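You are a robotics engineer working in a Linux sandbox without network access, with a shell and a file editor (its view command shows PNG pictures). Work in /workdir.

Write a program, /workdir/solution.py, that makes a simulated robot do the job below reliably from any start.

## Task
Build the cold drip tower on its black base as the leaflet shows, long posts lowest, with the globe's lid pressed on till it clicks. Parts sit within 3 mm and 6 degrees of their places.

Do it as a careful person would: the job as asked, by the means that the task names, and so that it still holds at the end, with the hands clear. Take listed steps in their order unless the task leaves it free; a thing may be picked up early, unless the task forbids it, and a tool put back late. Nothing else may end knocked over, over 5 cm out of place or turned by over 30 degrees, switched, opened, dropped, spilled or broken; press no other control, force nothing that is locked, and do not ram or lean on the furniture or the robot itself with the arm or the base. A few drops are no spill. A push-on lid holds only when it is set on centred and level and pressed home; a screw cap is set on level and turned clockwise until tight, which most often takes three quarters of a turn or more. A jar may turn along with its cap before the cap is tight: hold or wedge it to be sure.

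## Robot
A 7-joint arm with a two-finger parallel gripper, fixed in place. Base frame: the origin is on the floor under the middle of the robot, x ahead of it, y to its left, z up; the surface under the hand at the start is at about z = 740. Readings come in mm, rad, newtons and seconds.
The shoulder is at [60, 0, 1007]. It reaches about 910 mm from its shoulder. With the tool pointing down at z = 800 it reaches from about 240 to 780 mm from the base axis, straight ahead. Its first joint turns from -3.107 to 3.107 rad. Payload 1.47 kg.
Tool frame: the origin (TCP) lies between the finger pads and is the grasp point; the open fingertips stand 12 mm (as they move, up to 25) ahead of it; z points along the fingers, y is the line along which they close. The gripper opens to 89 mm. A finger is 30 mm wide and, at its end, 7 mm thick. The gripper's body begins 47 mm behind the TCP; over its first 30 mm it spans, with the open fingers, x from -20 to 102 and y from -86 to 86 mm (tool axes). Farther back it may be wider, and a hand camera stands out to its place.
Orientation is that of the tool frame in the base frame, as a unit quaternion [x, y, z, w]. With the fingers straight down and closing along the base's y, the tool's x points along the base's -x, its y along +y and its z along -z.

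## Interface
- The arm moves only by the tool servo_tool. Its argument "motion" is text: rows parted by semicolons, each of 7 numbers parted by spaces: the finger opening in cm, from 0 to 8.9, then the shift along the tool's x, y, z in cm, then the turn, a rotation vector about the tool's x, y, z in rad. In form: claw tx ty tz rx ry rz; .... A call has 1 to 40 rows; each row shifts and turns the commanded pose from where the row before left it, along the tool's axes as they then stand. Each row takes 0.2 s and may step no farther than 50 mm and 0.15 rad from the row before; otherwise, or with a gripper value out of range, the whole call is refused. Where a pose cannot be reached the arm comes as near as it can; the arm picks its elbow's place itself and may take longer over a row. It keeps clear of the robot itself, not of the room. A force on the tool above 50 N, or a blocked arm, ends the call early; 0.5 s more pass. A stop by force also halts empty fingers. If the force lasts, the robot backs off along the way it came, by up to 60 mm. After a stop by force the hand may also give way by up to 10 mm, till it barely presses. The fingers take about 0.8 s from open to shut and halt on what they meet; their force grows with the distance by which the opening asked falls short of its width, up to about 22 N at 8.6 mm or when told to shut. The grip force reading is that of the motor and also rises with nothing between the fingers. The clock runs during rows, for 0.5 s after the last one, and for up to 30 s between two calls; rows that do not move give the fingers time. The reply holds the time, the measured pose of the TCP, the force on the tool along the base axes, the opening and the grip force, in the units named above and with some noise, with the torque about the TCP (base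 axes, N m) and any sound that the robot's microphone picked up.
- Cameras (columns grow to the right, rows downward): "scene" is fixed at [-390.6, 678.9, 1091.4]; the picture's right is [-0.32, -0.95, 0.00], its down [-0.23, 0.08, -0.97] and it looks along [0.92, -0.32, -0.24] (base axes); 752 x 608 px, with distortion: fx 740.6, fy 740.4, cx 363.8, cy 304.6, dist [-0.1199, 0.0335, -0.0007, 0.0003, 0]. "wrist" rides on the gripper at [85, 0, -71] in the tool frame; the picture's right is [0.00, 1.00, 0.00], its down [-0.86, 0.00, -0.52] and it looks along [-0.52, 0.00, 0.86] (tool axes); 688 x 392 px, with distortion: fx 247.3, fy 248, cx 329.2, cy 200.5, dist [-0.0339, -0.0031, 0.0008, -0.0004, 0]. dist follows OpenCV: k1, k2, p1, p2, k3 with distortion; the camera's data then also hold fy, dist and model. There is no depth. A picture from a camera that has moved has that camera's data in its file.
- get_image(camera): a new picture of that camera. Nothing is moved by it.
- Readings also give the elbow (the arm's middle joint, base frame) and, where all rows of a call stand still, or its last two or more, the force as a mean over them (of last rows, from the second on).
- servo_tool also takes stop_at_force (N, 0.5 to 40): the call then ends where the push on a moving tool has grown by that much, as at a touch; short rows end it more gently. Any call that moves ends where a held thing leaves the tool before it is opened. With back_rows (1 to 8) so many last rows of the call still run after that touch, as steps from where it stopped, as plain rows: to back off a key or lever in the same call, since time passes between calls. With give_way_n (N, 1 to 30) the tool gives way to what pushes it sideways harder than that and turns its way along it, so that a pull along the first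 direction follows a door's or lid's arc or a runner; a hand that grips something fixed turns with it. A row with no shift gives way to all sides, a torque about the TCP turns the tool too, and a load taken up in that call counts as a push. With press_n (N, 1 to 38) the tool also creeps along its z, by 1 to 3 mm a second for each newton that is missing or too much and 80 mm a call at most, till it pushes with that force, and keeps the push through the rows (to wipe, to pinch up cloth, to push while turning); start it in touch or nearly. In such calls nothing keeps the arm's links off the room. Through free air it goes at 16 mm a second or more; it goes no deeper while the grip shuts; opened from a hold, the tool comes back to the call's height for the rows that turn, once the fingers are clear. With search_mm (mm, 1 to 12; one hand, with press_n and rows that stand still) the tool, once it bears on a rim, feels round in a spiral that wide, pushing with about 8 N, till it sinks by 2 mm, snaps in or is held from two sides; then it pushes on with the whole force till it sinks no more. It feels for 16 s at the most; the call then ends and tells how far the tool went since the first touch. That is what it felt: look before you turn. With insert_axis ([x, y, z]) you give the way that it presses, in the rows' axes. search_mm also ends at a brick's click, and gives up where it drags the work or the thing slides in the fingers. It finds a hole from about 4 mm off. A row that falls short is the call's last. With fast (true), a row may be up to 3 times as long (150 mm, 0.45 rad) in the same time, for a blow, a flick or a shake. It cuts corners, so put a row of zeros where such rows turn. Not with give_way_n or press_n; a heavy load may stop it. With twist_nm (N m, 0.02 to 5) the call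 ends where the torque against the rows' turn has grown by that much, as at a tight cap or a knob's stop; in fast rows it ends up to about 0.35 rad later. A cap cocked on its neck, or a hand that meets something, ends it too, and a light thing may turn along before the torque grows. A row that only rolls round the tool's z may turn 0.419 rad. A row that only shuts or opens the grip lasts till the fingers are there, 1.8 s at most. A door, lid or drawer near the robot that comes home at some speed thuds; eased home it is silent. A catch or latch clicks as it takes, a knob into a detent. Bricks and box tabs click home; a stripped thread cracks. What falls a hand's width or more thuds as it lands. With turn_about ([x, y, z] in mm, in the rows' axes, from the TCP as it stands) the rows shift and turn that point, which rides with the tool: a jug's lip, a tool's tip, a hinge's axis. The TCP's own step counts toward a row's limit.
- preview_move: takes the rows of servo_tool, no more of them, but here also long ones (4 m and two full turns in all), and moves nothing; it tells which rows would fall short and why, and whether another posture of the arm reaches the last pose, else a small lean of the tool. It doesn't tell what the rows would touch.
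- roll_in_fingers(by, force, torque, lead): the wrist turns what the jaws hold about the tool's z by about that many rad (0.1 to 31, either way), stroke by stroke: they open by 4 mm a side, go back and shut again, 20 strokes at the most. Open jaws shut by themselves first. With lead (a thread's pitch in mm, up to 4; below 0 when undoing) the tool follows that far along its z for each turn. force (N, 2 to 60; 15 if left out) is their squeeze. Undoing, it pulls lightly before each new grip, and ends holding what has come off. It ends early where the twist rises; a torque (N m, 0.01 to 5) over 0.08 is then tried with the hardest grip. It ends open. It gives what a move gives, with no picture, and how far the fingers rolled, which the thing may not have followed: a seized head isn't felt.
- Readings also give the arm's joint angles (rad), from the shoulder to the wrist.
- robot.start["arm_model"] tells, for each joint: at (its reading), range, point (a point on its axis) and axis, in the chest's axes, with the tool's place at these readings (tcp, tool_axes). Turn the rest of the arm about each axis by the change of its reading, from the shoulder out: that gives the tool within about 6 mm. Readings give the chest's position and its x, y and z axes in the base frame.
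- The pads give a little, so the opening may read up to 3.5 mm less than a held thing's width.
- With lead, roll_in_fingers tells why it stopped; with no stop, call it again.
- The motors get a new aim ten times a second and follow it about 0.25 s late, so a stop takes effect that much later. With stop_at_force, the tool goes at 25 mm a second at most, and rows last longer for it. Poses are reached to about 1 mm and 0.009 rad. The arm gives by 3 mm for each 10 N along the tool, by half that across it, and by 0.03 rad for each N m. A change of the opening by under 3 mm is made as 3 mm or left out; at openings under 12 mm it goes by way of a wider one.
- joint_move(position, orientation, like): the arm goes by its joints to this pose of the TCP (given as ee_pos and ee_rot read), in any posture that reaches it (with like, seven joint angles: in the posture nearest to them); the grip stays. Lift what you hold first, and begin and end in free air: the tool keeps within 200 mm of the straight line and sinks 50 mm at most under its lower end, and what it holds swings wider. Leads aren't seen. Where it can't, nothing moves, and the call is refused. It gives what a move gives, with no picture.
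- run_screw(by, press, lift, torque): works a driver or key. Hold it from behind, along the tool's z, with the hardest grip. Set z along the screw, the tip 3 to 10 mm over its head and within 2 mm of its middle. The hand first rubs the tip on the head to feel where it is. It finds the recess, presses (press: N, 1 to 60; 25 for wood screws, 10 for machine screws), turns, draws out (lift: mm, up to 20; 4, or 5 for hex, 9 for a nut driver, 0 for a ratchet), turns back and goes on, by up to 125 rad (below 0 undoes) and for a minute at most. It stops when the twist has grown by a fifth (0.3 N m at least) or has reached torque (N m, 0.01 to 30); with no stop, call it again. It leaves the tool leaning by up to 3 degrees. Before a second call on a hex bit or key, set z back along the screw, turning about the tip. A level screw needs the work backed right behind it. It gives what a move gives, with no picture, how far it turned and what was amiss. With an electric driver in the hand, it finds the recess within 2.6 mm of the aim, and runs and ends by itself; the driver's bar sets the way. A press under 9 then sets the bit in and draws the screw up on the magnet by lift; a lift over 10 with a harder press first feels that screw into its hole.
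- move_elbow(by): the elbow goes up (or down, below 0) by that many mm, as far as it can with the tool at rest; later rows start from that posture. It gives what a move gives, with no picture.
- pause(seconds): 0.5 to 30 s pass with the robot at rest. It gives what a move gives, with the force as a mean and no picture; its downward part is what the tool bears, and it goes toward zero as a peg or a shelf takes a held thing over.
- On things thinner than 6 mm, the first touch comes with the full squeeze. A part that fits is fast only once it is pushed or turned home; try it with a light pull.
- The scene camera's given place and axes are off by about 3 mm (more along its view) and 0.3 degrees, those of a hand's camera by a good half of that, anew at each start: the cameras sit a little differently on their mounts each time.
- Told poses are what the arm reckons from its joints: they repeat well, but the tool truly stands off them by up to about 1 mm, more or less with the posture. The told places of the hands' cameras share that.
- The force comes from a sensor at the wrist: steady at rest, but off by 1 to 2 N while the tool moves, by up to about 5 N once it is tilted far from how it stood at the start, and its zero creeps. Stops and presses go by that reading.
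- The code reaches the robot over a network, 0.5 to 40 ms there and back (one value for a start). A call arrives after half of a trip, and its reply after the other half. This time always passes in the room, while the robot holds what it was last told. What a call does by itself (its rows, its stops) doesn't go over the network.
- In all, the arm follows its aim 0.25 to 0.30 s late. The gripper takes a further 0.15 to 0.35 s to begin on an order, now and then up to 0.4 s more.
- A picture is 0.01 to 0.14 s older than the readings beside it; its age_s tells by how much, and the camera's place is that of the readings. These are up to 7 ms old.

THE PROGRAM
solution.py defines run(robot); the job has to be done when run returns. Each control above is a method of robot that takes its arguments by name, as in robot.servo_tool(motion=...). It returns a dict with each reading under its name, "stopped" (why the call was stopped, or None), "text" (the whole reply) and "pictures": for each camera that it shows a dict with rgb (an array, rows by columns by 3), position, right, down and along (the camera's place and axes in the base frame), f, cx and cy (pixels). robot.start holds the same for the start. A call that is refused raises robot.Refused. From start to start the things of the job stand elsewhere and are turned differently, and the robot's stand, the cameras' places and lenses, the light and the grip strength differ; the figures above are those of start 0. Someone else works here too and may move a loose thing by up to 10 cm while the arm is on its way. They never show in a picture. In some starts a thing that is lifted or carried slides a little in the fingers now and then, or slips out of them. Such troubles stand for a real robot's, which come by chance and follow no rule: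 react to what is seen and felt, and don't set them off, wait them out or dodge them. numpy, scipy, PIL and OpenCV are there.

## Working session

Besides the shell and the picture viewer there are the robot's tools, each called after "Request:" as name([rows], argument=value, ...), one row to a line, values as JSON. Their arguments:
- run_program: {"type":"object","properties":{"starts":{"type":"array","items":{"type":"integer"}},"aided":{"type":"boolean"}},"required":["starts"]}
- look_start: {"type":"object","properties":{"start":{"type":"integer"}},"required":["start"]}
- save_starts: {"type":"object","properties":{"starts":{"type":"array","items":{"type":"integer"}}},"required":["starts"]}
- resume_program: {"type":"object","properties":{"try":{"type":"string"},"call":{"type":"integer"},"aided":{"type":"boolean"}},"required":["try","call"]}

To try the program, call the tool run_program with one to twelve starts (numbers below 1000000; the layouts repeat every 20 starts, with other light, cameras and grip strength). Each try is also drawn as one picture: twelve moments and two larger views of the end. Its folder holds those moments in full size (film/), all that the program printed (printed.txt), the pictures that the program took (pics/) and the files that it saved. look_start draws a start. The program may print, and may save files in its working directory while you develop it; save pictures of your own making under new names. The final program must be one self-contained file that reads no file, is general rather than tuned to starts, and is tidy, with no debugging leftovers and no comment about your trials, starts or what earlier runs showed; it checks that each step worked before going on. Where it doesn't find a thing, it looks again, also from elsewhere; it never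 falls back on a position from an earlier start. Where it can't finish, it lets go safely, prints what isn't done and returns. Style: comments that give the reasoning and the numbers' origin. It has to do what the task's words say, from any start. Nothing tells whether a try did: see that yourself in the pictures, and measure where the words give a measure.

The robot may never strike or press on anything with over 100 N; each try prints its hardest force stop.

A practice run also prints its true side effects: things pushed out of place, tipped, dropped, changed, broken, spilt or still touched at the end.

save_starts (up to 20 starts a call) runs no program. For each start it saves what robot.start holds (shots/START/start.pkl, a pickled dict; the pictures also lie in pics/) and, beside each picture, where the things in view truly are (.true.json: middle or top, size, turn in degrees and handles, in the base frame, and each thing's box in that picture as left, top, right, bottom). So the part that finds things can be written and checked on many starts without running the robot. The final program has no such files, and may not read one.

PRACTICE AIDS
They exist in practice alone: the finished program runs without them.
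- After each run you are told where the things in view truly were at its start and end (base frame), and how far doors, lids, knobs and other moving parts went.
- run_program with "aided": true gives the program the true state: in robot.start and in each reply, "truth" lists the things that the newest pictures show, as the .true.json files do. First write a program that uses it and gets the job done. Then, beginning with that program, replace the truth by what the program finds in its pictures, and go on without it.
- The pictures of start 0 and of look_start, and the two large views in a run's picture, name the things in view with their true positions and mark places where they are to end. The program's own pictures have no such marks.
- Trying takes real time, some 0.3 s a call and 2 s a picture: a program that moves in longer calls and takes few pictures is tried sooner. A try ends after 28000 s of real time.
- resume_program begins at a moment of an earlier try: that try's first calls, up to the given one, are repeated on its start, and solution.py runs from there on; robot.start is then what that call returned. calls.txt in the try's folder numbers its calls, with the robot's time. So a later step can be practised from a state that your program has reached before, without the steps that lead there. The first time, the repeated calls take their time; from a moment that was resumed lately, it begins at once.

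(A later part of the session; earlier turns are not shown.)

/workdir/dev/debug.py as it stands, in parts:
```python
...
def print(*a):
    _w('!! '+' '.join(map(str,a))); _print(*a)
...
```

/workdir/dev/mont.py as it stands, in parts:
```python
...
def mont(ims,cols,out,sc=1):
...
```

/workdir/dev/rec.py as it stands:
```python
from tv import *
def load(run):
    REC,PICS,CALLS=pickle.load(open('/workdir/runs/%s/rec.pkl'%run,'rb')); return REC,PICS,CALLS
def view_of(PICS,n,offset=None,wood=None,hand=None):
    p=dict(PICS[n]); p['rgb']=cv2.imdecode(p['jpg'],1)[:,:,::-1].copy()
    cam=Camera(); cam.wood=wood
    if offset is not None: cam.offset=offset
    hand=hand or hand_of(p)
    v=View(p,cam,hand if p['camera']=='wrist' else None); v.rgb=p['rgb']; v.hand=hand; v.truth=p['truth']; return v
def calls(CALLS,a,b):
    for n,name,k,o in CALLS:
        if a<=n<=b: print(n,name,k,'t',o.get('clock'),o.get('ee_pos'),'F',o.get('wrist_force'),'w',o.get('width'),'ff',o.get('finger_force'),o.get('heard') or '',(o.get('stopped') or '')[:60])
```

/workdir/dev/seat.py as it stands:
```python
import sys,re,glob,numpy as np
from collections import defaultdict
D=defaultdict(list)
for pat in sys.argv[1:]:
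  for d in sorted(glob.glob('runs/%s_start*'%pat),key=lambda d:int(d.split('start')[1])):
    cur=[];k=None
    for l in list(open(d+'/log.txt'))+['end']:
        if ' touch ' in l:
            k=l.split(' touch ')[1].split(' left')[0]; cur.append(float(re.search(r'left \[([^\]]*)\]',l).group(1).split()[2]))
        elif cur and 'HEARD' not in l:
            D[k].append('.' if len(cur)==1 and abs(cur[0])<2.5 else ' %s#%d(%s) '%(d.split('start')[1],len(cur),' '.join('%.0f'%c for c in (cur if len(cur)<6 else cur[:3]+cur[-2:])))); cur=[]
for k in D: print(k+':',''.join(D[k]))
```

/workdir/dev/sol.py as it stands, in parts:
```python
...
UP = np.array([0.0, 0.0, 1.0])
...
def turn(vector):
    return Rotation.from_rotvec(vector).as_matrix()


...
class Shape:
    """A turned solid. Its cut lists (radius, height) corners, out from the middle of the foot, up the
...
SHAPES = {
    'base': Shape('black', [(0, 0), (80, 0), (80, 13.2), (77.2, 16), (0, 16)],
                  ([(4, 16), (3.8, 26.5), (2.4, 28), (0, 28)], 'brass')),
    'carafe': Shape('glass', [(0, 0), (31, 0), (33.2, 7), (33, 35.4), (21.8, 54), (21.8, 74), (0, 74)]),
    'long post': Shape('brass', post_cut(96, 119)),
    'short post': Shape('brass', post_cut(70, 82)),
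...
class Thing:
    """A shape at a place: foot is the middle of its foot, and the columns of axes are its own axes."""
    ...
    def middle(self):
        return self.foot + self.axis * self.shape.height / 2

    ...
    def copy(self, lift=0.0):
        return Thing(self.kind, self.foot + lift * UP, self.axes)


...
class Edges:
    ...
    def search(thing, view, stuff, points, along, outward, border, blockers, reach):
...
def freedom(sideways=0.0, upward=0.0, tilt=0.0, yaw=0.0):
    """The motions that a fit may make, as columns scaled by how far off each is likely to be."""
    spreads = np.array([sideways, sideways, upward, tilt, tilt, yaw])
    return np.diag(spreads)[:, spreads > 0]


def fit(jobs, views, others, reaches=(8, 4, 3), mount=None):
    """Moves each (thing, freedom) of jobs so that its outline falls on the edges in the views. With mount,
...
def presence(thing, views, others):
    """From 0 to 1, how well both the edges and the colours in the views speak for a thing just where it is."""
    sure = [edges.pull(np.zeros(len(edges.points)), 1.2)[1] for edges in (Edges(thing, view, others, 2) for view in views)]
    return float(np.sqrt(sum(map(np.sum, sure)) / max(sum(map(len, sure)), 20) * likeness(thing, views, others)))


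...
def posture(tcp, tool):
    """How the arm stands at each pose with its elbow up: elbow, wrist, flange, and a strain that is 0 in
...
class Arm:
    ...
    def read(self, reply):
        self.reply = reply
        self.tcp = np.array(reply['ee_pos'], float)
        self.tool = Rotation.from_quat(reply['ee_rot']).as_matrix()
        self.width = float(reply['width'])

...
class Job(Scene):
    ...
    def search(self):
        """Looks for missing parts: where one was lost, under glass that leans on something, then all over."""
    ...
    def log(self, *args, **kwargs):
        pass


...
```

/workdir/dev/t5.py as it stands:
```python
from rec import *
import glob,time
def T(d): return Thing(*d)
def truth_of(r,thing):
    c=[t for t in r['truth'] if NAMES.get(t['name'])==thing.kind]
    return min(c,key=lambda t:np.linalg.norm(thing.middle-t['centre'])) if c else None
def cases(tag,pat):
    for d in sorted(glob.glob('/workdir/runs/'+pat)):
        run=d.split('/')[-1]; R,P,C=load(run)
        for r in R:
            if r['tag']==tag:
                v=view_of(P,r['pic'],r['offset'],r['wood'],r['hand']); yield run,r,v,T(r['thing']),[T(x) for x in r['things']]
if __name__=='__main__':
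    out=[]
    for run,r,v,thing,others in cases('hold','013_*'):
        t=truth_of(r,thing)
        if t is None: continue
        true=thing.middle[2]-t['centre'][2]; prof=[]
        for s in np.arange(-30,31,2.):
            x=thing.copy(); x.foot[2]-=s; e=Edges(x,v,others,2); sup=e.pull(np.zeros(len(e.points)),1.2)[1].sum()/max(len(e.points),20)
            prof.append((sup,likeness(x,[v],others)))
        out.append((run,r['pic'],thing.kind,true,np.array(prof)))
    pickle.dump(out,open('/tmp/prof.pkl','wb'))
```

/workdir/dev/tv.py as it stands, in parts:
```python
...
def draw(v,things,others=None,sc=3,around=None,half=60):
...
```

```bash
cd /workdir; cat > dev/t17.py <<'E'
from rec import *
R,P,C=load('015_start30')
for n,name,k,o in C[:12]:
    print(n,name,k,o.get('ee_pos'),o.get('ee_rot'),o.get('joint angles'),o.get('elbow'),o.get('stopped'))
E
python3 dev/t17.py; head -12 runs/015_start30/calls.txt | cut -c1-400; ls shots | head -50 | tr '\n' ' '
```

```text
1 servo_tool {'motion': 4} [-19.2, 444.7, 1050.6] [-0.001, 1.0, 0.001, 0.0] [1.705, -0.096, 0.04, 1.906, 0.003, 1.33, -1.4] [55.1, 23.9, 1304.1] None
2 servo_tool {'motion': 23} [-144.6, 368.4, 1078.8] [0.466, 0.86, 0.113, -0.177] [2.688, -0.6, -0.485, 2.34, -0.405, 0.946, 0.243] [185.2, -33.9, 1275.1] None
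3 servo_tool {'motion': 2} [-144.6, 368.5, 1078.9] [0.466, 0.86, 0.113, -0.177] [2.688, -0.6, -0.487, 2.34, -0.403, 0.946, 0.241] [185.2, -33.9, 1275.1] None
4 servo_tool {'motion': 11} [-162.6, 358.2, 1078.6] [0.448, 0.869, 0.108, -0.182] [2.971, -0.688, -0.649, 2.327, -0.579, 1.016, 0.384] [217.1, 5.1, 1259.9] None
5 servo_tool {'motion': 2} [-163.0, 358.3, 1078.9] [0.447, 0.869, 0.107, -0.182] [2.971, -0.686, -0.649, 2.327, -0.578, 1.014, 0.382] [216.1, 5.0, 1260.1] None
6 servo_tool {'motion': 11} [-163.0, 358.3, 1078.9] [0.447, 0.869, 0.107, -0.182] [2.971, -0.686, -0.649, 2.327, -0.578, 1.014, 0.382] [216.1, 5.0, 1260.1] None
7 servo_tool {'motion': 2} [-163.0, 358.3, 1078.9] [0.447, 0.869, 0.107, -0.182] [2.971, -0.686, -0.649, 2.327, -0.578, 1.014, 0.382] [216.1, 5.0, 1260.1] None
8 servo_tool {'motion': 11} [-163.0, 358.3, 1078.9] [0.447, 0.869, 0.107, -0.182] [2.971, -0.686, -0.649, 2.327, -0.578, 1.014, 0.382] [216.1, 5.0, 1260.1] None
9 servo_tool {'motion': 2} [-163.0, 358.3, 1078.9] [0.447, 0.869, 0.107, -0.182] [2.971, -0.686, -0.649, 2.327, -0.578, 1.014, 0.382] [216.1, 5.0, 1260.1] None
10 servo_tool {'motion': 11} [-163.0, 358.3, 1078.9] [0.447, 0.869, 0.107, -0.182] [2.971, -0.686, -0.649, 2.327, -0.578, 1.014, 0.382] [216.1, 5.0, 1260.1] None
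11 servo_tool {'motion': 2} [-163.0, 358.3, 1078.9] [0.447, 0.869, 0.107, -0.182] [2.971, -0.686, -0.649, 2.327, -0.578, 1.014, 0.382] [216.1, 5.0, 1260.1] None
12 servo_tool {'motion': 11} [-163.0, 358.3, 1078.9] [0.447, 0.869, 0.107, -0.182] [2.971, -0.686, -0.649, 2.327, -0.578, 1.014, 0.382] [216.1, 5.0, 1260.1] None
1 1.4 s servo_tool
2 7.0 s servo_tool
3 8.0 s servo_tool
4 9.5 s servo_tool
5 10.5 s servo_tool
6 11.7 s servo_tool
7 12.7 s servo_tool
8 13.8 s servo_tool
9 14.8 s servo_tool
10 16.0 s servo_tool
11 16.9 s servo_tool
12 18.1 s servo_tool
0 1 10 11 12 13 14 15 16 17 18 19 2 3 4 5 6 7 8 9 
```

View /workdir/runs/015_start29/film.png

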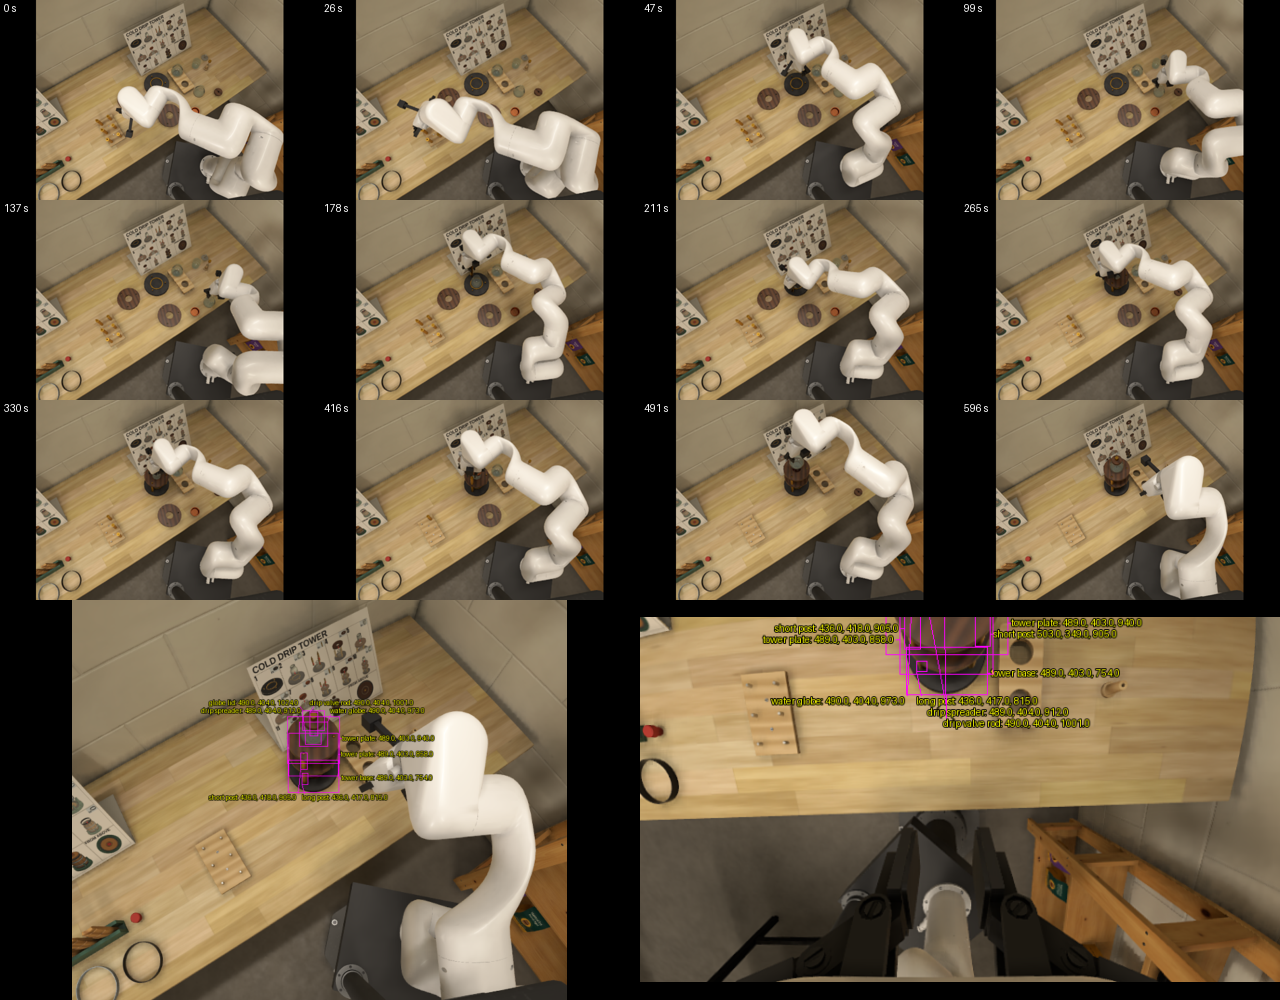

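Request:
save_starts(starts=[30,40,41,42,43,44,45,46,47,48,49,50,51,52,53,54,55,56,57,58])

```text
shots/30: start.pkl, pics/000_scene.true.json, pics/000_wrist.true.json
shots/40: start.pkl, pics/000_scene.true.json, pics/000_wrist.true.json
shots/41: start.pkl, pics/000_scene.true.json, pics/000_wrist.true.json
shots/42: start.pkl, pics/000_scene.true.json, pics/000_wrist.true.json
shots/43: start.pkl, pics/000_scene.true.json, pics/000_wrist.true.json
shots/44: start.pkl, pics/000_scene.true.json, pics/000_wrist.true.json
shots/45: start.pkl, pics/000_scene.true.json, pics/000_wrist.true.json
shots/46: start.pkl, pics/000_scene.true.json, pics/000_wrist.true.json
shots/47: start.pkl, pics/000_scene.true.json, pics/000_wrist.true.json
shots/48: start.pkl, pics/000_scene.true.json, pics/000_wrist.true.json
shots/49: start.pkl, pics/000_scene.true.json, pics/000_wrist.true.json
shots/50: start.pkl, pics/000_scene.true.json, pics/000_wrist.true.json
shots/51: start.pkl, pics/000_scene.true.json, pics/000_wrist.true.json
shots/52: start.pkl, pics/000_scene.true.json, pics/000_wrist.true.json
shots/53: start.pkl, pics/000_scene.true.json, pics/000_wrist.true.json
shots/54: start.pkl, pics/000_scene.true.json, pics/000_wrist.true.json
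shots/55: start.pkl, pics/000_scene.true.json, pics/000_wrist.true.json
shots/56: start.pkl, pics/000_scene.true.json, pics/000_wrist.true.json
shots/57: start.pkl, pics/000_scene.true.json, pics/000_wrist.true.json
shots/58: start.pkl, pics/000_scene.true.json, pics/000_wrist.true.json
```

```bash
cd /workdir; cat > dev/t17.py <<'E'
import pickle,glob,numpy as np,sys,json
np.set_printoptions(precision=2,suppress=True,linewidth=170)
s=pickle.load(open('shots/30/start.pkl','rb')); print([j['range'] for j in s['arm_model']['joints']] if 'joints' in s['arm_model'] else s['arm_model'])
for d in sorted(glob.glob('shots/*'),key=lambda d:int(d.split('/')[1])):
    s=pickle.load(open(d+'/start.pkl','rb')); p=np.array(s['ee_pos']); T=json.load(open(d+'/pics/000_scene.true.json')); T=T['things'] if isinstance(T,dict) else T
    b=[t['centre'] for t in T if t['name']=='tower base']
    print(d[6:],'%.0f/%.0f/%.0f'%(np.hypot(p[0]-60,p[1]),np.degrees(np.arctan2(p[1],p[0]-60)),p[2]),'b%.0f'%np.degrees(np.arctan2(b[0][1],b[0][0]-60)) if b else 'b?','j1 %.1f'%s['joint angles'][0],end=' | ')
print()
for d in sorted(glob.glob('runs/01[45]_*')):
    R,P,C=pickle.load(open(d+'/rec.pkl','rb')); J=np.array([o['joint angles'] for n,_,_,o in C if 'joint angles' in o]); 
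    short=[n for n,name,k,o in C if 'short' in str(o.get('stopped'))]
    print(d[5:],J.min(0),J.max(0),short)
E
python3 dev/t17.py
```

```text
{'at': [1.72142, -0.07295, 0.02548, 2.05844, 0.00157, 1.15541, -1.39714], 'range': [[-3.05433, 3.05433], [-2.02458, 2.05949], [-3.05433, 3.05433], [-0.05236, 3.15905], [-3.05433, 3.05433], [-1.65806, 3.10669], [-3.05433, 3.05433]], 'point': [[60.0, 0.0, 0.0], [60.0, 0.0, 0.0], [63.2, -21.1, 292.2], [54.0, 30.4, 296.0], [-6.2, 369.8, 229.0], [-6.2, 369.8, 229.0], [-19.5, 444.7, 132.1]], 'axis': [[0.0, 0.0, 1.0], [-0.9887, -0.15, 0.0], [0.0109, -0.0721, 0.9973], [-0.9845, -0.1752, -0.0019], [-0.1596, 0.9013, -0.4028], [-0.9846, -0.1746, -0.0004], [0.0003, 0.0009, -1.0]], 'slides': [False, False, False, False, False, False, False], 'tcp': [-19.4, 444.9, -17.7], 'tool_axes': [[-1.0, -0.0018, -0.0003], [-0.0018, 1.0, 0.0009], [0.0003, 0.0009, -1.0]]}
0 427/13/1076 b38 j1 1.6 | 1 359/23/1090 b45 j1 1.2 | 2 469/78/1065 b43 j1 1.3 | 3 404/-3/999 b31 j1 1.4 | 4 463/57/1010 b26 j1 1.0 | 5 483/-34/1015 b1 j1 -0.6 | 6 343/53/1053 b-0 j1 0.9 | 7 404/11/1063 b41 j1 1.5 | 8 488/60/1074 b50 j1 1.0 | 9 505/83/1016 b43 j1 1.5 | 10 482/31/1021 b45 j1 0.5 | 11 423/31/1052 b47 j1 0.9 | 12 488/43/1046 b40 j1 0.7 | 13 402/6/999 b32 j1 1.6 | 14 491/47/1075 b37 j1 0.8 | 15 383/6/998 b7 j1 1.5 | 16 343/17/1087 b26 j1 1.4 | 17 379/17/1056 b38 j1 1.6 | 18 406/-18/1000 b21 j1 -1.8 | 19 427/27/1035 b17 j1 1.2 | 30 452/100/989 b45 j1 1.7 | 40 444/37/1062 b38 j1 0.6 | 41 376/28/1050 b45 j1 1.0 | 42 403/5/1027 b43 j1 1.6 | 43 489/44/1082 b31 j1 0.7 | 44 497/59/1020 b26 j1 1.0 | 45 353/3/1075 b1 j1 1.4 | 46 491/46/1052 b-0 j1 0.8 | 47 385/92/1013 b41 j1 1.6 | 48 445/63/1004 b50 j1 1.1 | 49 376/54/980 b43 j1 1.0 | 50 382/90/1050 b45 j1 1.5 | 51 406/41/1132 b47 j1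 0.7 | 52 388/15/1043 b40 j1 1.5 | 53 386/61/1045 b32 j1 1.1 | 54 493/84/1002 b37 j1 1.5 | 55 332/0/1059 b7 j1 1.0 | 56 487/41/1056 b26 j1 0.7 | 57 331/69/1051 b38 j1 1.2 | 58 391/65/1056 b21 j1 1.1 | 
014_start0 [ 0.07 -0.76 -1.09  1.16 -0.47  0.48 -2.53] [1.62 0.99 0.48 2.7  0.36 1.55 1.74] []
014_start11 [-0.55 -0.74 -0.28  1.02 -0.77  0.45 -2.55] [0.9  1.13 1.1  2.74 1.92 1.58 1.9 ] []
014_start12 [-0.37 -0.75 -0.88  0.99 -1.43  0.52 -2.4 ] [1.15 1.07 0.73 2.51 1.43 1.75 1.91] []
014_start13 [-0.18 -0.78 -1.32  0.69 -0.78  0.34 -2.47] [1.64 1.64 0.85 2.74 1.58 1.73 1.82] []
014_start14 [ 0.01 -0.74 -0.25  1.11 -0.44  0.45 -2.33] [1.   0.98 0.73 2.71 0.3  1.67 1.9 ] []
014_start17 [ 0.07 -0.87 -1.37  0.86 -0.56  0.39 -2.35] [1.58 1.67 0.28 2.53 1.42 1.65 1.82] []
014_start18 [-1.8  -0.82 -0.65  0.65 -1.03  0.07 -1.66] [0.98 1.34 1.1  2.68 1.11 1.7  2.25] []
014_start19 [-0.23 -0.73 -0.64  1.08 -0.53  0.41 -2.55] [1.18 0.97 0.71 2.64 0.29 1.44 1.9 ] []
014_start2 [-0.18 -0.7  -0.44  1.07 -1.29  0.43 -1.85] [1.33 1.02 1.02 2.69 1.22 1.74 1.77] []
014_start3 [-0.61 -1.43 -1.04  1.2  -1.95  0.34 -2.65] [1.53 0.99 0.68 2.72 0.96 1.88 1.9 ] []
014_start4 [-0.1  -0.91 -1.3   0.77 -1.25  0.35 -2.14] [2.1  1.29 0.47 2.59 0.99 1.53 1.87] []
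014_start5 [-0.57 -0.7  -0.44  1.27 -0.29  0.5  -1.89] [0.67 0.9  0.42 2.7  0.26 1.71 2.55] []
015_start12 [-0.11 -0.75 -0.26  0.99 -1.51  0.5  -2.4 ] [1.43 1.06 0.75 2.51 1.43 1.75 1.9 ] []
015_start21 [-0.03 -0.77 -0.01  1.03 -0.56  0.45 -2.28] [1.18 1.1  0.82 2.65 0.66 1.76 1.9 ] []
015_start22 [-0.   -0.75 -0.13  1.09 -0.56  0.4  -2.21] [0.97 1.06 0.71 2.58 0.33 1.59 1.88] []
015_start26 [-0.41  0.47 -2.55  0.96  0.48  0.61 -2.68] [ 1.98  1.75 -1.13  2.69  1.87  2.09  2.37] []
015_start27 [-0.67 -0.75 -1.07  0.91 -1.71  0.16 -2.49] [1.95 1.22 0.73 2.41 1.31 1.78 2.33] []
015_start28 [ 0.03 -0.73 -0.48  1.14 -1.79  0.23 -2.41] [1.46 1.04 0.65 2.56 1.1  1.66 2.09] []
015_start29 [-0.92 -0.8  -0.37  0.78 -0.7   0.37 -1.88] [1.24 0.96 1.11 2.76 1.86 1.67 1.78] []
015_start3 [-0.3  -0.8  -1.04  1.18 -1.97  0.34 -2.65] [1.38 0.96 0.71 2.74 0.96 1.54 1.9 ] []
015_start30 [ 1.71 -0.77 -0.65  1.91 -0.62  0.95 -1.4 ] [ 3.05 -0.1   0.04  2.34  0.    1.33  0.44] []
015_start35 [-0.54 -0.72 -0.29  1.45 -0.39  0.54 -2.2 ] [0.94 0.82 0.64 2.76 0.43 1.65 1.84] []
015_start36 [-0.3  -0.76  0.07  1.16 -0.6   0.44 -2.6 ] [0.79 1.08 0.88 2.54 0.47 1.43 1.91] []
015_start37 [-0.01 -0.87 -1.4   0.84 -1.87  0.31 -2.57] [1.64 1.71 0.38 2.52 1.55 1.65 1.83] []
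```

```bash
cd /workdir; cat > dev/t18.py <<'E'
from rec import *
import glob
for d in sorted(glob.glob('runs/%s_*'%sys.argv[1])):
    R,P,C=load(d[5:]); rows=[(n,o) for n,name,k,o in C if 'joint angles' in o and name!='get_image']
    tcp=np.array([o['ee_pos'] for n,o in rows]); tool=Rotation.from_quat([o['ee_rot'] for n,o in rows]).as_matrix(); el=np.array([o['elbow'] for n,o in rows])
    e=np.linalg.norm(posture(tcp,tool)[0]-el,axis=1); N=np.array([n for n,o in rows])
    print(d[5:],'elbow off: first',np.round(e[:8]),'median %.0f 90%% %.0f max after 30: %.0f at %d'%(np.median(e),np.percentile(e,90),e[N>30].max(initial=0),N[np.argmax(e*(N>30))]),'min z %.0f'%el[:,2].min())
R,P,C=load('015_start26')
for n,name,k,o in C[:40:2]+C[40::30]: print(n,o.get('ee_pos'),o.get('joint angles'),o.get('elbow'))
E
python3 dev/t18.py 015; grep -n "elbow" -r dev/*.py | grep -i move_elbow | head
```

```text
015_start12 elbow off: first [ 0. 70. 47. 23. 12. 54. 99. 14.] median 5 90% 46 max after 30: 65 at 302 min z 1107
015_start21 elbow off: first [  2.  85.  62.  37.  25.  68. 113.  16.] median 13 90% 70 max after 30: 97 at 52 min z 1100
015_start22 elbow off: first [ 1. 76. 52. 30.  7. 51. 96. 14.] median 24 90% 65 max after 30: 73 at 44 min z 1113
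015_start26 elbow off: first [283. 344. 319. 289. 282. 330. 399. 344.] median 257 90% 368 max after 30: 459 at 157 min z 952
015_start27 elbow off: first [ 12.  61.  37.  15.  13.  56. 100.  13.] median 17 90% 78 max after 30: 144 at 286 min z 1064
015_start28 elbow off: first [106.  22.   2.  24.   9.  35.  81.  10.] median 13 90% 62 max after 30: 76 at 194 min z 1112
015_start29 elbow off: first [ 1. 62. 41. 21. 31. 11. 56.  7.] median 71 90% 99 max after 30: 158 at 326 min z 1135
015_start3 elbow off: first [193.  64.  88. 115.  95.  50.   5.   1.] median 35 90% 76 max after 30: 86 at 240 min z 1133
015_start30 elbow off: first [  1.  94.  94. 141. 140. 140. 140. 140.] median 140 90% 140 max after 30: 0 at 1 min z 1246
015_start35 elbow off: first [ 0. 98. 73. 50. 18. 25. 67.  9.] median 9 90% 50 max after 30: 70 at 51 min z 1170
015_start36 elbow off: first [  1.  78.  53.  29.  17.  63. 105.  16.] median 36 90% 84 max after 30: 101 at 292 min z 1104
015_start37 elbow off: first [150.  59.  82. 108.  97.  51.   8.   2.] median 13 90% 51 max after 30: 183 at 69 min z 955
1 [463.5, -4.7, 1050.2] [1.438, 1.052, -2.115, 1.988, 0.864, 1.784, 2.367] [136.1, 232.9, 1176.1]
3 None None None
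5 None None None
7 None None None
9 None None None
11 None None None
13 None None None
15 None None None
17 None None None
19 None None None
21 None None None
23 None None None
25 None None None
27 None None None
29 None None None
31 None None None
33 [586.8, -257.7, 820.1] [0.482, 1.511, -1.669, 1.618, 1.506, 1.665, -0.616] [342.9, 88.9, 1029.1]
35 [586.9, -257.8, 845.4] [0.469, 1.484, -1.709, 1.595, 1.48, 1.709, -0.614] [343.0, 85.0, 1039.0]
37 [523.9, -2.3, 869.2] [1.229, 1.557, -1.848, 2.084, 1.417, 1.813, -0.798] [206.0, 258.9, 1026.1]
39 [524.4, -1.9, 853.2] [1.244, 1.574, -1.815, 2.101, 1.445, 1.782, -0.794] [202.1, 260.7, 1018.9]
41 [524.5, -1.9, 836.8] [1.253, 1.585, -1.777, 2.114, 1.473, 1.754, -0.792] [199.9, 262.0, 1014.0]
71 [493.8, -47.0, 865.3] [1.311, 1.569, -1.843, 2.318, 1.478, 1.672, -0.747] [184.1, 270.0, 1020.9]
101 [687.6, 203.7, 799.0] [0.995, 1.538, -1.637, 1.208, 1.564, 1.646, -1.18] [263.0, 216.9, 1020.0]
131 [479.3, -335.1, 791.6] [0.415, 1.487, -1.592, 1.855, 1.484, 1.567, -0.738] [347.9, 70.1, 1033.0]
161 [427.6, -52.5, 988.2] [1.613, 0.974, -2.347, 2.648, 1.36, 1.552, -0.951] [88.0, 223.1, 1202.2]
191 [580.9, -5.8, 948.6] [1.143, 0.986, -1.649, 1.792, 0.986, 1.515, -0.567] [208.0, 199.0, 1172.0]
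221 [495.2, -47.6, 966.8] [1.424, 0.784, -1.845, 2.101, 0.763, 1.374, -1.319] [139.0, 187.0, 1224.0]
251 [346.6, -165.1, 842.5] [1.417, 0.688, -1.913, 2.648, 0.822, 0.951, -0.623] [135.1, 162.8, 1245.2]
281 None None None
311 [526.1, -2.6, 1146.6] [1.347, 0.487, -1.782, 1.501, 0.482, 1.731, -0.297] [138.0, 113.1, 1270.9]
```

```bash
cd /workdir; python3 dev/seat.py 015; for s in 3 28 37 12 27; do echo "== $s"; grep -B4 -A5 '!! Setback' runs/015_start$s/log.txt | grep -v "touch globe" | cut -c1-165; done; grep -A3 "plan globe" runs/015_start3/log.txt | cut -c1-165;  grep -h " path " runs/015*/log.txt | awk '{print $NF}' | sort -n | head -20 | tr '\n' ' '
```

```text
carafe: .... 26#1(-5) ... 35#1(-6) ..
long post: ................ 27#2(9 0) .......... 36#2(9 -0) .....
plate: ............. 28#2(12 7) ... 35#2(11 10) ....
cylinder: . 12#4(14 14 14 0) .... 28#2(13 0)  29#2(14 -0) ...
disc: ....... 28#2(4 4) ....
spreader: ...... 28#1(-4) ....
short post: .................................
globe:  3#23(13 13 14 15 15) . 12#5(12 10 12 12 1)  12#2(11 0)  21#2(11 0)  22#5(11 11 11 11 0)  26#4(11 11 11 0)  27#2(11 -0)  28#2(11 1)  29#4(11 11 12 0)  35#6(18 18 19 7 0) . 37#2(11 2)  37#2(11 -0) 
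lid: ...... 28#1(-3) ....
rod: ...........
== 3
!! Setback: the globe did not go into its place
  354 hold globe slide 0.00 swing 9.00 there 0.51 ERR[-4.3 -5.8  1.5] tilt 0/9 TRIAL ERR[-0.6 -0.6  2.6] tilt 9/9
  354 tower plate support 0.48 moved [ 0.7 -0.3  0. ] ERR[-2.7  0.1  0. ] tilt 0/0 yaw 0.1 TRIAL ERR[-2.  -0.2  0. ] tilt 0/0 yaw 0.1
  359 placed globe there 0.46 ERR[-1.  -0.2  0. ] tilt 0/0 TRIAL ERR[-1.2 -0.5  0. ] tilt 0/0
359 plan lid cost 1.80 polar [706.   -0.  769.7   0.2  -0.2   0.9] opening 65.70 aside None cam [ 0.2  1.3 -1.9] t 611.90 cpu 45.02
== 28
  102 placed long post there 0.69 ERR[0.3 0.2 0.5] tilt 0/0 TRIAL ERR[0.3 0.5 0.5] tilt 0/0
102 plan plate cost 0.62 polar [613.    1.3 764.    0.    0.    0.4] opening 73.70 aside None cam [ 1.3  0.3 -0.7] t 193.50 cpu 29.22
  104 seen plate there 0.77 ERR[0.7 0.7 0. ] tilt 0/0 yaw 0.2
  116 found plate score 0.77 at [286.8 527.5 746. ] ERR[0.8 0.5 0. ] tilt 0/0 yaw 0.5
!! Setback: the hand met something at the plate
116 plan plate cost 0.62 polar [556.5   1.2 764.    0.    0.    0.4] opening 73.70 aside None cam [ 1.3  0.3 -0.7] t 223.10 cpu 36.77
  118 seen plate there 0.78 ERR[0.7 0.7 0. ] tilt 0/0 yaw 0.5
  122 gripped plate  F[-0.4 -0.4 -0.4] w53.1
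  124 hold plate slide 0.00 swing 0.00 there 0.50 ERR[-0.9  0.3 -0.5] tilt 0/0 yaw -0.5 TRIAL ERR[-0.9  0.3 -0.5] tilt 0/0 yaw -0.1
  126 hold plate slide 0.00 swing 0.00 there 0.64 ERR[-0.4  0.2 -0.5] tilt 0/0 yaw -0.4 TRIAL ERR[-0.4  0.2 -0.5] tilt 0/0 yaw 0.0
== 37
  223 placed spreader there 0.75 ERR[-0.4 -0.3  0. ] tilt 0/0 TRIAL ERR[0.2 0.4 0. ] tilt 0/0
223 plan short post cost 0.57 polar [529.3   1.3 819.3  -0.   -0.1  -0. ] opening 38.00 aside None cam [1.5 2.5 3.2] t 418.10 cpu 48.90
  225 seen short post there 0.66 ERR[-0.  -0.2  0. ] tilt 0/0
  233 found short post score 0.65 at [269.2 545.7 791. ] ERR[0.2 0.7 0. ] tilt 0/0
!! Setback: the short post was not where it had been seen
233 plan short post cost 0.57 polar [529.    1.3 819.3  -0.   -0.1  -0. ] opening 38.00 aside None cam [1.5 2.5 3.2] t 440.40 cpu 52.23
  235 seen short post there 0.67 ERR[-0.2 -0.1  0. ] tilt 0/0
  238 gripped short post  F[ 0.3 -0.1  0.1] w18.1
  240 hold short post slide 0.00 swing 0.00 there 0.80 ERR[-0.4 -0.2  0.3] tilt 0/0 TRIAL ERR[-0.4 -0.2  0.3] tilt 0/0
  242 hold short post slide 0.00 swing 0.00 there 0.69 ERR[ 0.3 -0.3  0.4] tilt 0/0 TRIAL ERR[ 0.3 -0.3  0.4] tilt 0/0
--
  247 placed short post there 0.64 ERR[1.3 0.4 0. ] tilt 0/0 TRIAL ERR[1.  0.7 0. ] tilt 0/0
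247 plan short post cost 0.51 polar [583.7   1.2 819.3   0.   -0.1   0. ] opening 38.00 aside None cam [1.5 2.5 3.2] t 467.50 cpu 53.35
  249 seen short post there 0.64 ERR[0.4 0.1 0. ] tilt 0/0
  257 found short post score 0.69 at [311.8 588.1 791. ] ERR[-0.2  0.1  0. ] tilt 0/0
!! Setback: the short post was not where it had been seen
257 plan short post cost 0.51 polar [583.2   1.2 819.3   0.   -0.1   0. ] opening 38.00 aside None cam [1.5 2.5 3.2] t 490.90 cpu 56.28
  259 seen short post there 0.66 ERR[0.3 0.2 0. ] tilt 0/0
  262 gripped short post  F[0.2 0.  0.4] w18.1
  264 hold short post slide 0.00 swing 0.00 there 0.76 ERR[ 0.1 -0.4  0.6] tilt 0/0 TRIAL ERR[ 0.1 -0.4  0.6] tilt 0/0
  266 hold short post slide 0.00 swing 0.00 there 0.68 ERR[ 0.5 -0.3  0.3] tilt 0/0 TRIAL ERR[ 0.5 -0.3  0.3] tilt 0/0
== 12
  267 seen short post there 0.73 ERR[-0.1 -0.2  0. ] tilt 0/0
  270 gripped short post  F[0.6 0.3 0. ] w18.0
  272 hold short post slide 20.00 swing 0.00 there 0.63 ERR[-0.3 -0.4 19.7] tilt 0/1 TRIAL ERR[-0.4 -0.4 -0.3] tilt 0/1
  283 found short post score 0.79 at [275.4 622.8 791. ] ERR[-0.6 -0.2  0. ] tilt 0/0
!! Setback: the short post slid 20 mm in the fingers
283 plan short post cost 0.42 polar [659.    1.2 819.3   0.    0.   -0. ] opening 38.00 aside None cam [-0.8  0.7 -3.8] t 507.30 cpu 45.98
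  285 seen short post there 0.73 ERR[ 0.  -0.6  0. ] tilt 0/0
  288 gripped short post  F[0.9 0.5 0.3] w17.6
  290 hold short post slide 0.00 swing 0.00 there 0.78 ERR[-0.7  0.5  0.2] tilt 0/0 TRIAL ERR[-0.7  0.5  0.2] tilt 0/0
  292 hold short post slide 0.00 swing 0.00 there 0.74 ERR[-1.  -0.3  0.4] tilt 0/0 TRIAL ERR[-1.  -0.3  0.4] tilt 0/0
== 27
  82 seen long post there 0.73 ERR[0.2 1.2 0.5] tilt 0/0
  85 gripped long post  F[-0.2 -0.3  0.3] w18.0
  87 hold long post slide 24.00 swing 0.00 there 0.57 ERR[ 0.8  1.6 24.6] tilt 0/1 TRIAL ERR[0.7 1.6 0.6] tilt 0/1
  98 found long post score 0.75 at [227.4 658.4 809.5] ERR[0.4 0.4 0.5] tilt 0/0
!! Setback: the long post slid 24 mm in the fingers
98 plan long post cost 0.40 polar [678.7   1.3 843.3  -0.1  -0.1  -0.4] opening 38.00 aside None cam [-0.8  0.7 -1.7] t 214.00 cpu 46.33
  100 seen long post there 0.71 ERR[0.2 0.6 0.5] tilt 0/0
  103 gripped long post  F[-0.1 -0.4  0. ] w17.6
  105 hold long post slide 0.00 swing 0.00 there 0.83 ERR[ 0.  -0.1 -0.1] tilt 0/0 TRIAL ERR[ 0.  -0.1 -0.1] tilt 0/0
  107 hold long post slide 0.00 swing 0.00 there 0.77 ERR[ 0.1  0.4 -0.2] tilt 0/0 TRIAL ERR[ 0.1  0.4 -0.2] tilt 0/0
232 plan globe cost 1.65 polar [617.9   0.  809.8   0.6   0.1  -0.6] opening 67.30 aside None cam [-0.7  1.3 -1.9] t 430.00 cpu 42.27
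  234 seen globe there 0.59 ERR[-0.6  0.6  1. ] tilt 60/59
  237 gripped globe  F[-0.7 -0.4  0.3] w47.2
  239 hold globe slide 0.00 swing 0.00 there 0.43 ERR[-0.2 -0.   0.8] tilt 59/59 TRIAL ERR[ 0.4 -0.6  1. ] tilt 58/59
7.99 
```

```bash
cd /workdir; p(){ grep -B$3 -A$4 "$2" runs/015_start$1/log.txt | cut -c1-150; echo; }; p 35 "touch carafe" 2 1; p 26 "touch carafe" 2 1;  p 35 "touch plate" 2 1; p 28 "touch plate left \[.* 12" 2 2; p 28 "touch spreader" 2 1; p 35 "touch globe" 3 1; grep -A9 "plan globe" runs/015_start3/log.txt | tail -6| cut -c1-150; cat > dev/t19.py <<'E'
from rec import *
R,P,C=load(sys.argv[1]); calls(C,int(sys.argv[2]),int(sys.argv[3]))
E
```

```text
  38 hold carafe slide 6.00 swing 0.00 there 0.54 ERR[-1.3  0.4 -0.1] tilt 0/0 TRIAL ERR[-1.3  0.4 -6.1] tilt 0/0
  38 tower base support 0.71 moved [ 0. -0.  0.] ERR[-0.1  0.8  0. ] tilt 0/0 yaw 0.0 TRIAL ERR[-0.1  0.8  0. ] tilt 0/0 yaw 0.0
  43 touch carafe left [ 0.6 -0.3 -6.1] F[0.3 0.4 0.1] w43.6
  46 placed carafe there 0.57 ERR[-1.1 -0.2  0. ] tilt 0/0 TRIAL ERR[-0.5 -0.1  0. ] tilt 0/0

  38 hold carafe slide 6.00 swing 0.00 there 0.56 ERR[-1.5 -0.1  0. ] tilt 0/0 TRIAL ERR[-1.5 -0.1 -6. ] tilt 0/0
  38 tower base support 0.64 moved [0.  0.6 0. ] ERR[-1.  -0.4  0. ] tilt 0/0 yaw -0.6 TRIAL ERR[-0.9  0.2  0. ] tilt 0/0 yaw -0.6
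  40 touch carafe left [ 0.  -0.2 -5.4] F[ 0.1 -0.4  0.8] w43.5
  43 placed carafe there 0.52 ERR[-1.9  0.2  0. ] tilt 0/0 TRIAL ERR[-1.8  0.2  0. ] tilt 0/0

  98 hold plate slide 0.00 swing 0.00 there 0.74 ERR[-0.8  0.4  0.1] tilt 0/0 yaw -0.1 TRIAL ERR[-0.8  0.4  0.1] tilt 0/0 yaw -0.1
  98 tower base support 0.89 moved [ 0.6 -0.7  0. ] ERR[-0.7  1.  -0. ] tilt 0/0 yaw 0.1 TRIAL ERR[-0.1  0.3 -0. ] tilt 0/0 yaw 0.1
  103 touch plate left [0.8 0.1 0.1] F[-0.1  1.1  0. ] w53.2
  106 placed plate there 0.78 ERR[-1.1  0.3  0. ] tilt 0/0 yaw 0.1 TRIAL ERR[-0.5  0.3  0. ] tilt 0/0 yaw 0.2
--
  212 hold plate slide 0.00 swing 0.00 there 0.40 ERR[ 0.2  1.3 -0.3] tilt 0/0 yaw -0.0 TRIAL ERR[ 0.2  1.3 -0.3] tilt 0/0 yaw -0.4
  212 tower plate support 0.52 moved [-1.7  1.3  0. ] ERR[ 0.1  0.9 -0. ] tilt 0/0 yaw 0.1 TRIAL ERR[-1.6  2.2 -0. ] tilt 0/0 yaw 0.1
  217 touch plate left [-0.4 -0.4 11.1] F[ 0.2  0.6 -1.1] w53.2
  218 touch plate left [ 0.6 -0.3  9.7] F[0.7 0.6 1. ] w53.2
  221 placed plate there 0.52 ERR[-1.6  1.2 -4. ] tilt 0/7 yaw 0.1 TRIAL ERR[-2.1  1.4 -4. ] tilt 0/7 yaw 0.2


  184 hold spreader slide 4.00 swing 0.00 there 0.60 ERR[-0.6 -0.  -0.4] tilt 0/0 TRIAL ERR[-0.6 -0.  -4.4] tilt 0/0
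  184 tower plate support 0.86 moved [-0.4  0.   0. ] ERR[0.9 0.8 0. ] tilt 0/0 yaw 0.3 TRIAL ERR[0.5 0.9 0. ] tilt 0/0 yaw 0.3
  186 touch spreader left [ 0.5  0.1 -4. ] F[-0.7 -0.9 -0.2] w56.0
  189 placed spreader there 0.72 ERR[-1.  -0.9 -0. ] tilt 0/0 TRIAL ERR[-0.   0.4 -0. ] tilt 0/0

  228 hold globe slide 0.00 swing 0.00 there 0.55 ERR[-0.3  0.7 -0.2] tilt 0/1 TRIAL ERR[-0.3  0.7 -0.2] tilt 0/1
  230 hold globe slide 0.00 swing 0.00 there 0.52 ERR[-1.1  0.6  0.2] tilt 0/1 TRIAL ERR[-1.1  0.6  0.2] tilt 0/1
  230 tower plate support 0.33 moved [ 1.  -0.4  0. ] ERR[-2.1  1.4 -4. ] tilt 0/7 yaw 0.2 TRIAL ERR[-1.1  1.  -4. ] tilt 0/7 yaw 0.3
  232 touch globe left [ 0.6 -0.3 18.5] F[ 0.   1.  -0.1] w48.0
  235 touch globe left [-0.  -0.3 17.9] F[ 0.1  0.9 -0.5] w48.0
  241 touch globe left [ 0.9  0.8 18.6] F[-0.3  1.  -0.3] w48.0
  247 touch globe left [ 0.   0.1 18.3] F[-0.1  1.1 -0.3] w48.0
  253 touch globe left [ 0.7 -0.2  6.8] F[ 0.3  0.6 -1.6] w48.0
  254 touch globe left [-0.4  0.3  0.4] F[ 0.   0.9 -0.4] w48.0
  257 placed globe there 0.51 ERR[-1.1  1.   0. ] tilt 0/0 TRIAL ERR[-1.2  0.8  0. ] tilt 0/0

  241 hold globe slide 0.00 swing -9.00 there 0.57 ERR[-0.9 -0.4  0.9] tilt 0/1 TRIAL ERR[-6.1 -4.   1.5] tilt 9/1
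  241 tower plate support 0.48 moved [-0.2 -0.3  0. ] ERR[-1.5 -0.6  0. ] tilt 0/0 yaw 0.1 TRIAL ERR[-1.7 -0.9  0. ] tilt 0/0 yaw 0.1
  246 touch globe left [ 0.   0.3 13.2] F[-0.8 -0.6  0.7] w47.2
  251 touch globe left [-0.3 -0.3 13. ] F[-1.2 -0.5  0.6] w46.8
  256 touch globe left [ 0.3 -0.4 14.2] F[-1.1 -0.7  1. ] w46.8
  262 touch globe left [ 0.2  0.3 13.2] F[-0.6 -0.4  0.7] w46.8
```

```bash
cd /workdir; cat > dev/t20.py <<'E'
import sys,re,glob,pickle,numpy as np
from collections import defaultdict
np.set_printoptions(precision=2,suppress=True,linewidth=170)
vec=lambda s:np.array(re.search(r'ERR\[([^\]]*)\]',s).group(1).split(),float)
D=defaultdict(list)
for d in sorted(sum([glob.glob('runs/%s_start*'%a) for a in sys.argv[1:]],[])):
    L=open(d+'/log.txt').read().split('\n')
    for a,b in zip(L,L[1:]):
        if ' hold ' in a and 'TRIAL ERR' in a:
            k=a.split(' hold ')[1].split(' slide')[0]; sl=float(re.search(r'slide (\S+)',a).group(1)); sw=float(re.search(r'swing (\S+)',a).group(1))
            t=re.search(r'tilt (\d+)/(\d+)',a)
            if abs(sl)>2 or sw or abs(vec(a)[2])>2.5 or abs(int(t.group(1))-int(t.group(2)))>2: print(d[5:],a.split()[0],k,'slide',sl,'swing',sw,'true',vec(a)[2],t.group(0),'at tower' if ' tower ' in b else '')
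        if ' hold ' in a and ' tower ' in b and 'TRIAL ERR' in a and 'TRIAL ERR' in b:
            k+=' on '+b.split()[2]; h=vec(a.split('TRIAL')[1])[:2]
            if np.abs(h).max()<4: D[k].append([np.linalg.norm(h-vec(b)[:2]),np.linalg.norm(h-vec(b.split('TRIAL')[1])[:2])])
for k,v in D.items(): print('%-20s'%k,len(v),'rms before/after',np.sqrt(np.mean(np.square(v),0)),'max',np.max(v,0))
E
python3 dev/t20.py 014 015; grep "touch plate" runs/015_start28/log.txt
```

```text
014_start11 165 disc slide 4.0 swing 0.0 true -0.1 tilt 0/11 
014_start11 167 disc slide 0.0 swing 0.0 true -4.0 tilt 0/11 at tower
014_start11 176 disc slide 0.0 swing 0.0 true -3.7 tilt 0/10 at tower
014_start11 185 disc slide -6.0 swing 0.0 true -4.1 tilt 0/0 
014_start11 199 disc slide -4.0 swing 0.0 true 0.2 tilt 0/0 at tower
014_start13 71 carafe slide 6.0 swing 0.0 true 0.1 tilt 0/0 at tower
014_start13 171 disc slide 6.0 swing 0.0 true 6.1 tilt 0/1 at tower
014_start17 61 globe slide 0.0 swing -3.0 true -0.9 tilt 59/59 
014_start17 63 globe slide 0.0 swing 3.0 true -0.1 tilt 0/2 
014_start18 69 carafe slide -6.0 swing 0.0 true 0.6 tilt 0/0 
014_start18 71 carafe slide 6.0 swing 0.0 true 6.2 tilt 0/0 at tower
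014_start18 192 spreader slide 4.0 swing 0.0 true 0.3 tilt 0/0 
014_start18 194 spreader slide 0.0 swing 0.0 true -4.7 tilt 0/0 at tower
014_start18 376 globe slide 0.0 swing -6.0 true -0.3 tilt 0/4 at tower
014_start2 107 plate slide 6.0 swing 0.0 true 4.6 tilt 0/0 at tower
014_start3 304 rod slide 0.0 swing -15.0 true -2.0 tilt 86/90 
014_start3 306 rod slide 0.0 swing -6.0 true -33.5 tilt 0/80 at tower
015_start12 44 globe slide 0.0 swing -3.0 true 0.9 tilt 28/28 
015_start12 272 short post slide 20.0 swing 0.0 true 19.7 tilt 0/1 
015_start26 38 carafe slide 6.0 swing 0.0 true 0.0 tilt 0/0 at tower
015_start27 87 long post slide 24.0 swing 0.0 true 24.6 tilt 0/1 
015_start27 255 plate slide 6.0 swing 0.0 true 5.5 tilt 0/1 at tower
015_start27 313 rod slide 4.0 swing 0.0 true 1.2 tilt 0/2 at tower
015_start28 164 disc slide -4.0 swing 0.0 true 0.2 tilt 0/3 
015_start28 166 disc slide 2.0 swing 0.0 true 3.5 tilt 0/3 at tower
015_start28 184 spreader slide 4.0 swing 0.0 true -0.4 tilt 0/0 at tower
015_start28 294 lid slide 4.0 swing 0.0 true 0.4 tilt 0/0 at tower
015_start3 241 globe slide 0.0 swing -9.0 true 0.9 tilt 0/1 at tower
015_start3 354 globe slide 0.0 swing 9.0 true 1.5 tilt 0/9 at tower
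015_start35 38 carafe slide 6.0 swing 0.0 true -0.1 tilt 0/0 at tower
carafe on base       23 rms before/after [1.   0.85] max [1.4 1.7]
long post on base    69 rms before/after [0.87 0.93] max [2.   1.91]
plate on base        23 rms before/after [1.05 0.81] max [1.77 1.33]
cylinder on plate    24 rms before/after [0.66 0.7 ] max [1.3  1.48]
disc on plate        25 rms before/after [1.12 1.25] max [2.12 2.33]
spreader on plate    22 rms before/after [0.9  0.83] max [1.7  1.42]
short post on plate  66 rms before/after [0.81 0.78] max [2.42 1.44]
plate on plate       22 rms before/after [0.87 0.88] max [1.92 2.01]
globe on plate       24 rms before/after [1.16 1.13] max [2.24 2.02]
lid on plate         22 rms before/after [1.1  0.88] max [2.72 1.63]
rod on plate         21 rms before/after [1.08 1.18] max [1.99 2.  ]
  131 touch plate left [ 0.2 -0.1  0. ] F[-0.6 -0.3  0.1] w53.1
  255 touch plate left [ 0.6  0.2 11.5] F[-0.3 -0.7 -0.6] w53.1
  256 touch plate left [0.9 0.2 6.7] F[-0.4 -0.6 -1.8] w53.8
```

```bash
cd /workdir; cat > dev/t21.py <<'E'
from t5 import *
import sol
ims=[];cs=[]
for run,r,v,thing,others in cases('seen','01[45]_*'):
    if thing.kind=='globe' and thing.tilt<0.1:
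        t=truth_of(r,thing)
        if t['tilt']>2: continue
        cs.append((run,r,v,thing,[o for o in others if o.kind!='globe'],t))
pickle.dump([(c[0],c[1]['pic']) for c in cs],open('/tmp/gl.pkl','wb'))
base=SHAPES['globe'].cut.copy()
def test(name,cut):
    SHAPES['globe']=Shape('glass',cut); E=[]
    for run,r,v,thing,oth,t in cs:
        x=Thing('globe',thing.foot,thing.axes); s=fit([(x,freedom(2))],[v],oth,(5,3))[0]
        E.append(np.r_[(x.middle-t['centre'])[:2]@r['hand'][1][:2,:2],x.middle[2]-t['centre'][2],s])
    print(name,len(E),np.mean(E,0),np.std(E,0)); return E
test('now',base)
for name,rows,col,d in (('neck r',[11,12],0,0.7),('neck r',[11,12],0,-0.7),('top',[12,13],1,1),('top',[12,13],1,-1),('ball r',[5,6,7,8,9,10],0,0.7),('ball r',[5,6,7,8,9,10],0,-0.7),('ball z',[5,6,7,8,9,10],1,1.5),('ball z',[5,6,7,8,9,10],1,-1.5)):
    c=base.copy(); c[rows,col]+=d; test('%s %+.1f'%(name,d),c)
SHAPES['globe']=Shape('glass',base)
for run,r,v,thing,oth,t in cs[:6]: ims.append(draw(v,[Thing('globe',np.r_[t['centre'][:2],thing.foot[2]])],sc=4,around=thing.middle+15*UP,half=65))
mont(ims,3,'/tmp/v/a.png')
for run,pic in (('015_start3',241),('015_start3',354),('014_start18',376)):
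    R,P,C=load(run); r=[r for r in R if r['pic']==pic and r['tag']=='hold'][0]; v=view_of(P,pic,r['offset'],r['wood'],r['hand']); th=T(r['thing']); oth=[T(x) for x in r['things']]
    ac=r['hand'][1][:,1]; pinch=th.foot+87*th.axis
    print(run,pic,np.array([presence(Thing('globe',pinch+turn(s*ac)@(th.foot-pinch),turn(s*ac)@th.axes),[v],oth) for s in np.radians(np.arange(-15,16,3))]))
R,P,C=load('015_start35'); r=[r for r in R if r['pic']==221][0]; v=view_of(P,221,r['offset'],r['wood'],r['hand']); th=T(r['thing']); oth=[T(x) for x in r['things']]; oth=[o for o in oth if np.linalg.norm(o.foot-th.foot)>1]
x=th.copy(); fit([(x,freedom(3,5,0.1,0.03))],[v],oth); print('plate',presence(th,[v],oth),presence(x,[v],oth),np.degrees(x.tilt),x.middle-th.middle)
E
python3 dev/t21.py
```

```text
now 21 [-0.65 -0.22  0.05  0.37] [0.7  0.86 0.21 0.04]
neck r +0.7 21 [-0.26 -0.16  0.05  0.39] [0.62 0.83 0.21 0.05]
neck r -0.7 21 [-1.25 -0.33  0.05  0.34] [0.72 1.   0.21 0.04]
top +1.0 21 [-0.19 -0.17  0.55  0.38] [0.61 0.81 0.21 0.05]
top -1.0 21 [-1.05 -0.26 -0.45  0.36] [0.77 0.91 0.21 0.05]
ball r +0.7 21 [-0.79 -0.18  0.05  0.38] [0.67 0.83 0.21 0.05]
ball r -0.7 21 [-0.47 -0.24  0.05  0.33] [0.71 0.92 0.21 0.04]
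ball z +1.5 21 [-0.57 -0.22  0.05  0.39] [0.69 0.83 0.21 0.05]
ball z -1.5 21 [-0.67 -0.2   0.05  0.35] [0.74 0.86 0.21 0.04]
015_start3 241 [0.31 0.37 0.57 0.49 0.42 0.49 0.39 0.34 0.31 0.24 0.18]
015_start3 354 [0.19 0.2  0.23 0.25 0.3  0.46 0.41 0.38 0.49 0.38 0.29]
014_start18 376 [0.44 0.52 0.52 0.54 0.5  0.39 0.27 0.24 0.25 0.23 0.2 ]
plate 0.5042693012177228 0.7531516191581251 7.117057775800654 [-0.85  0.58  4.57]
```

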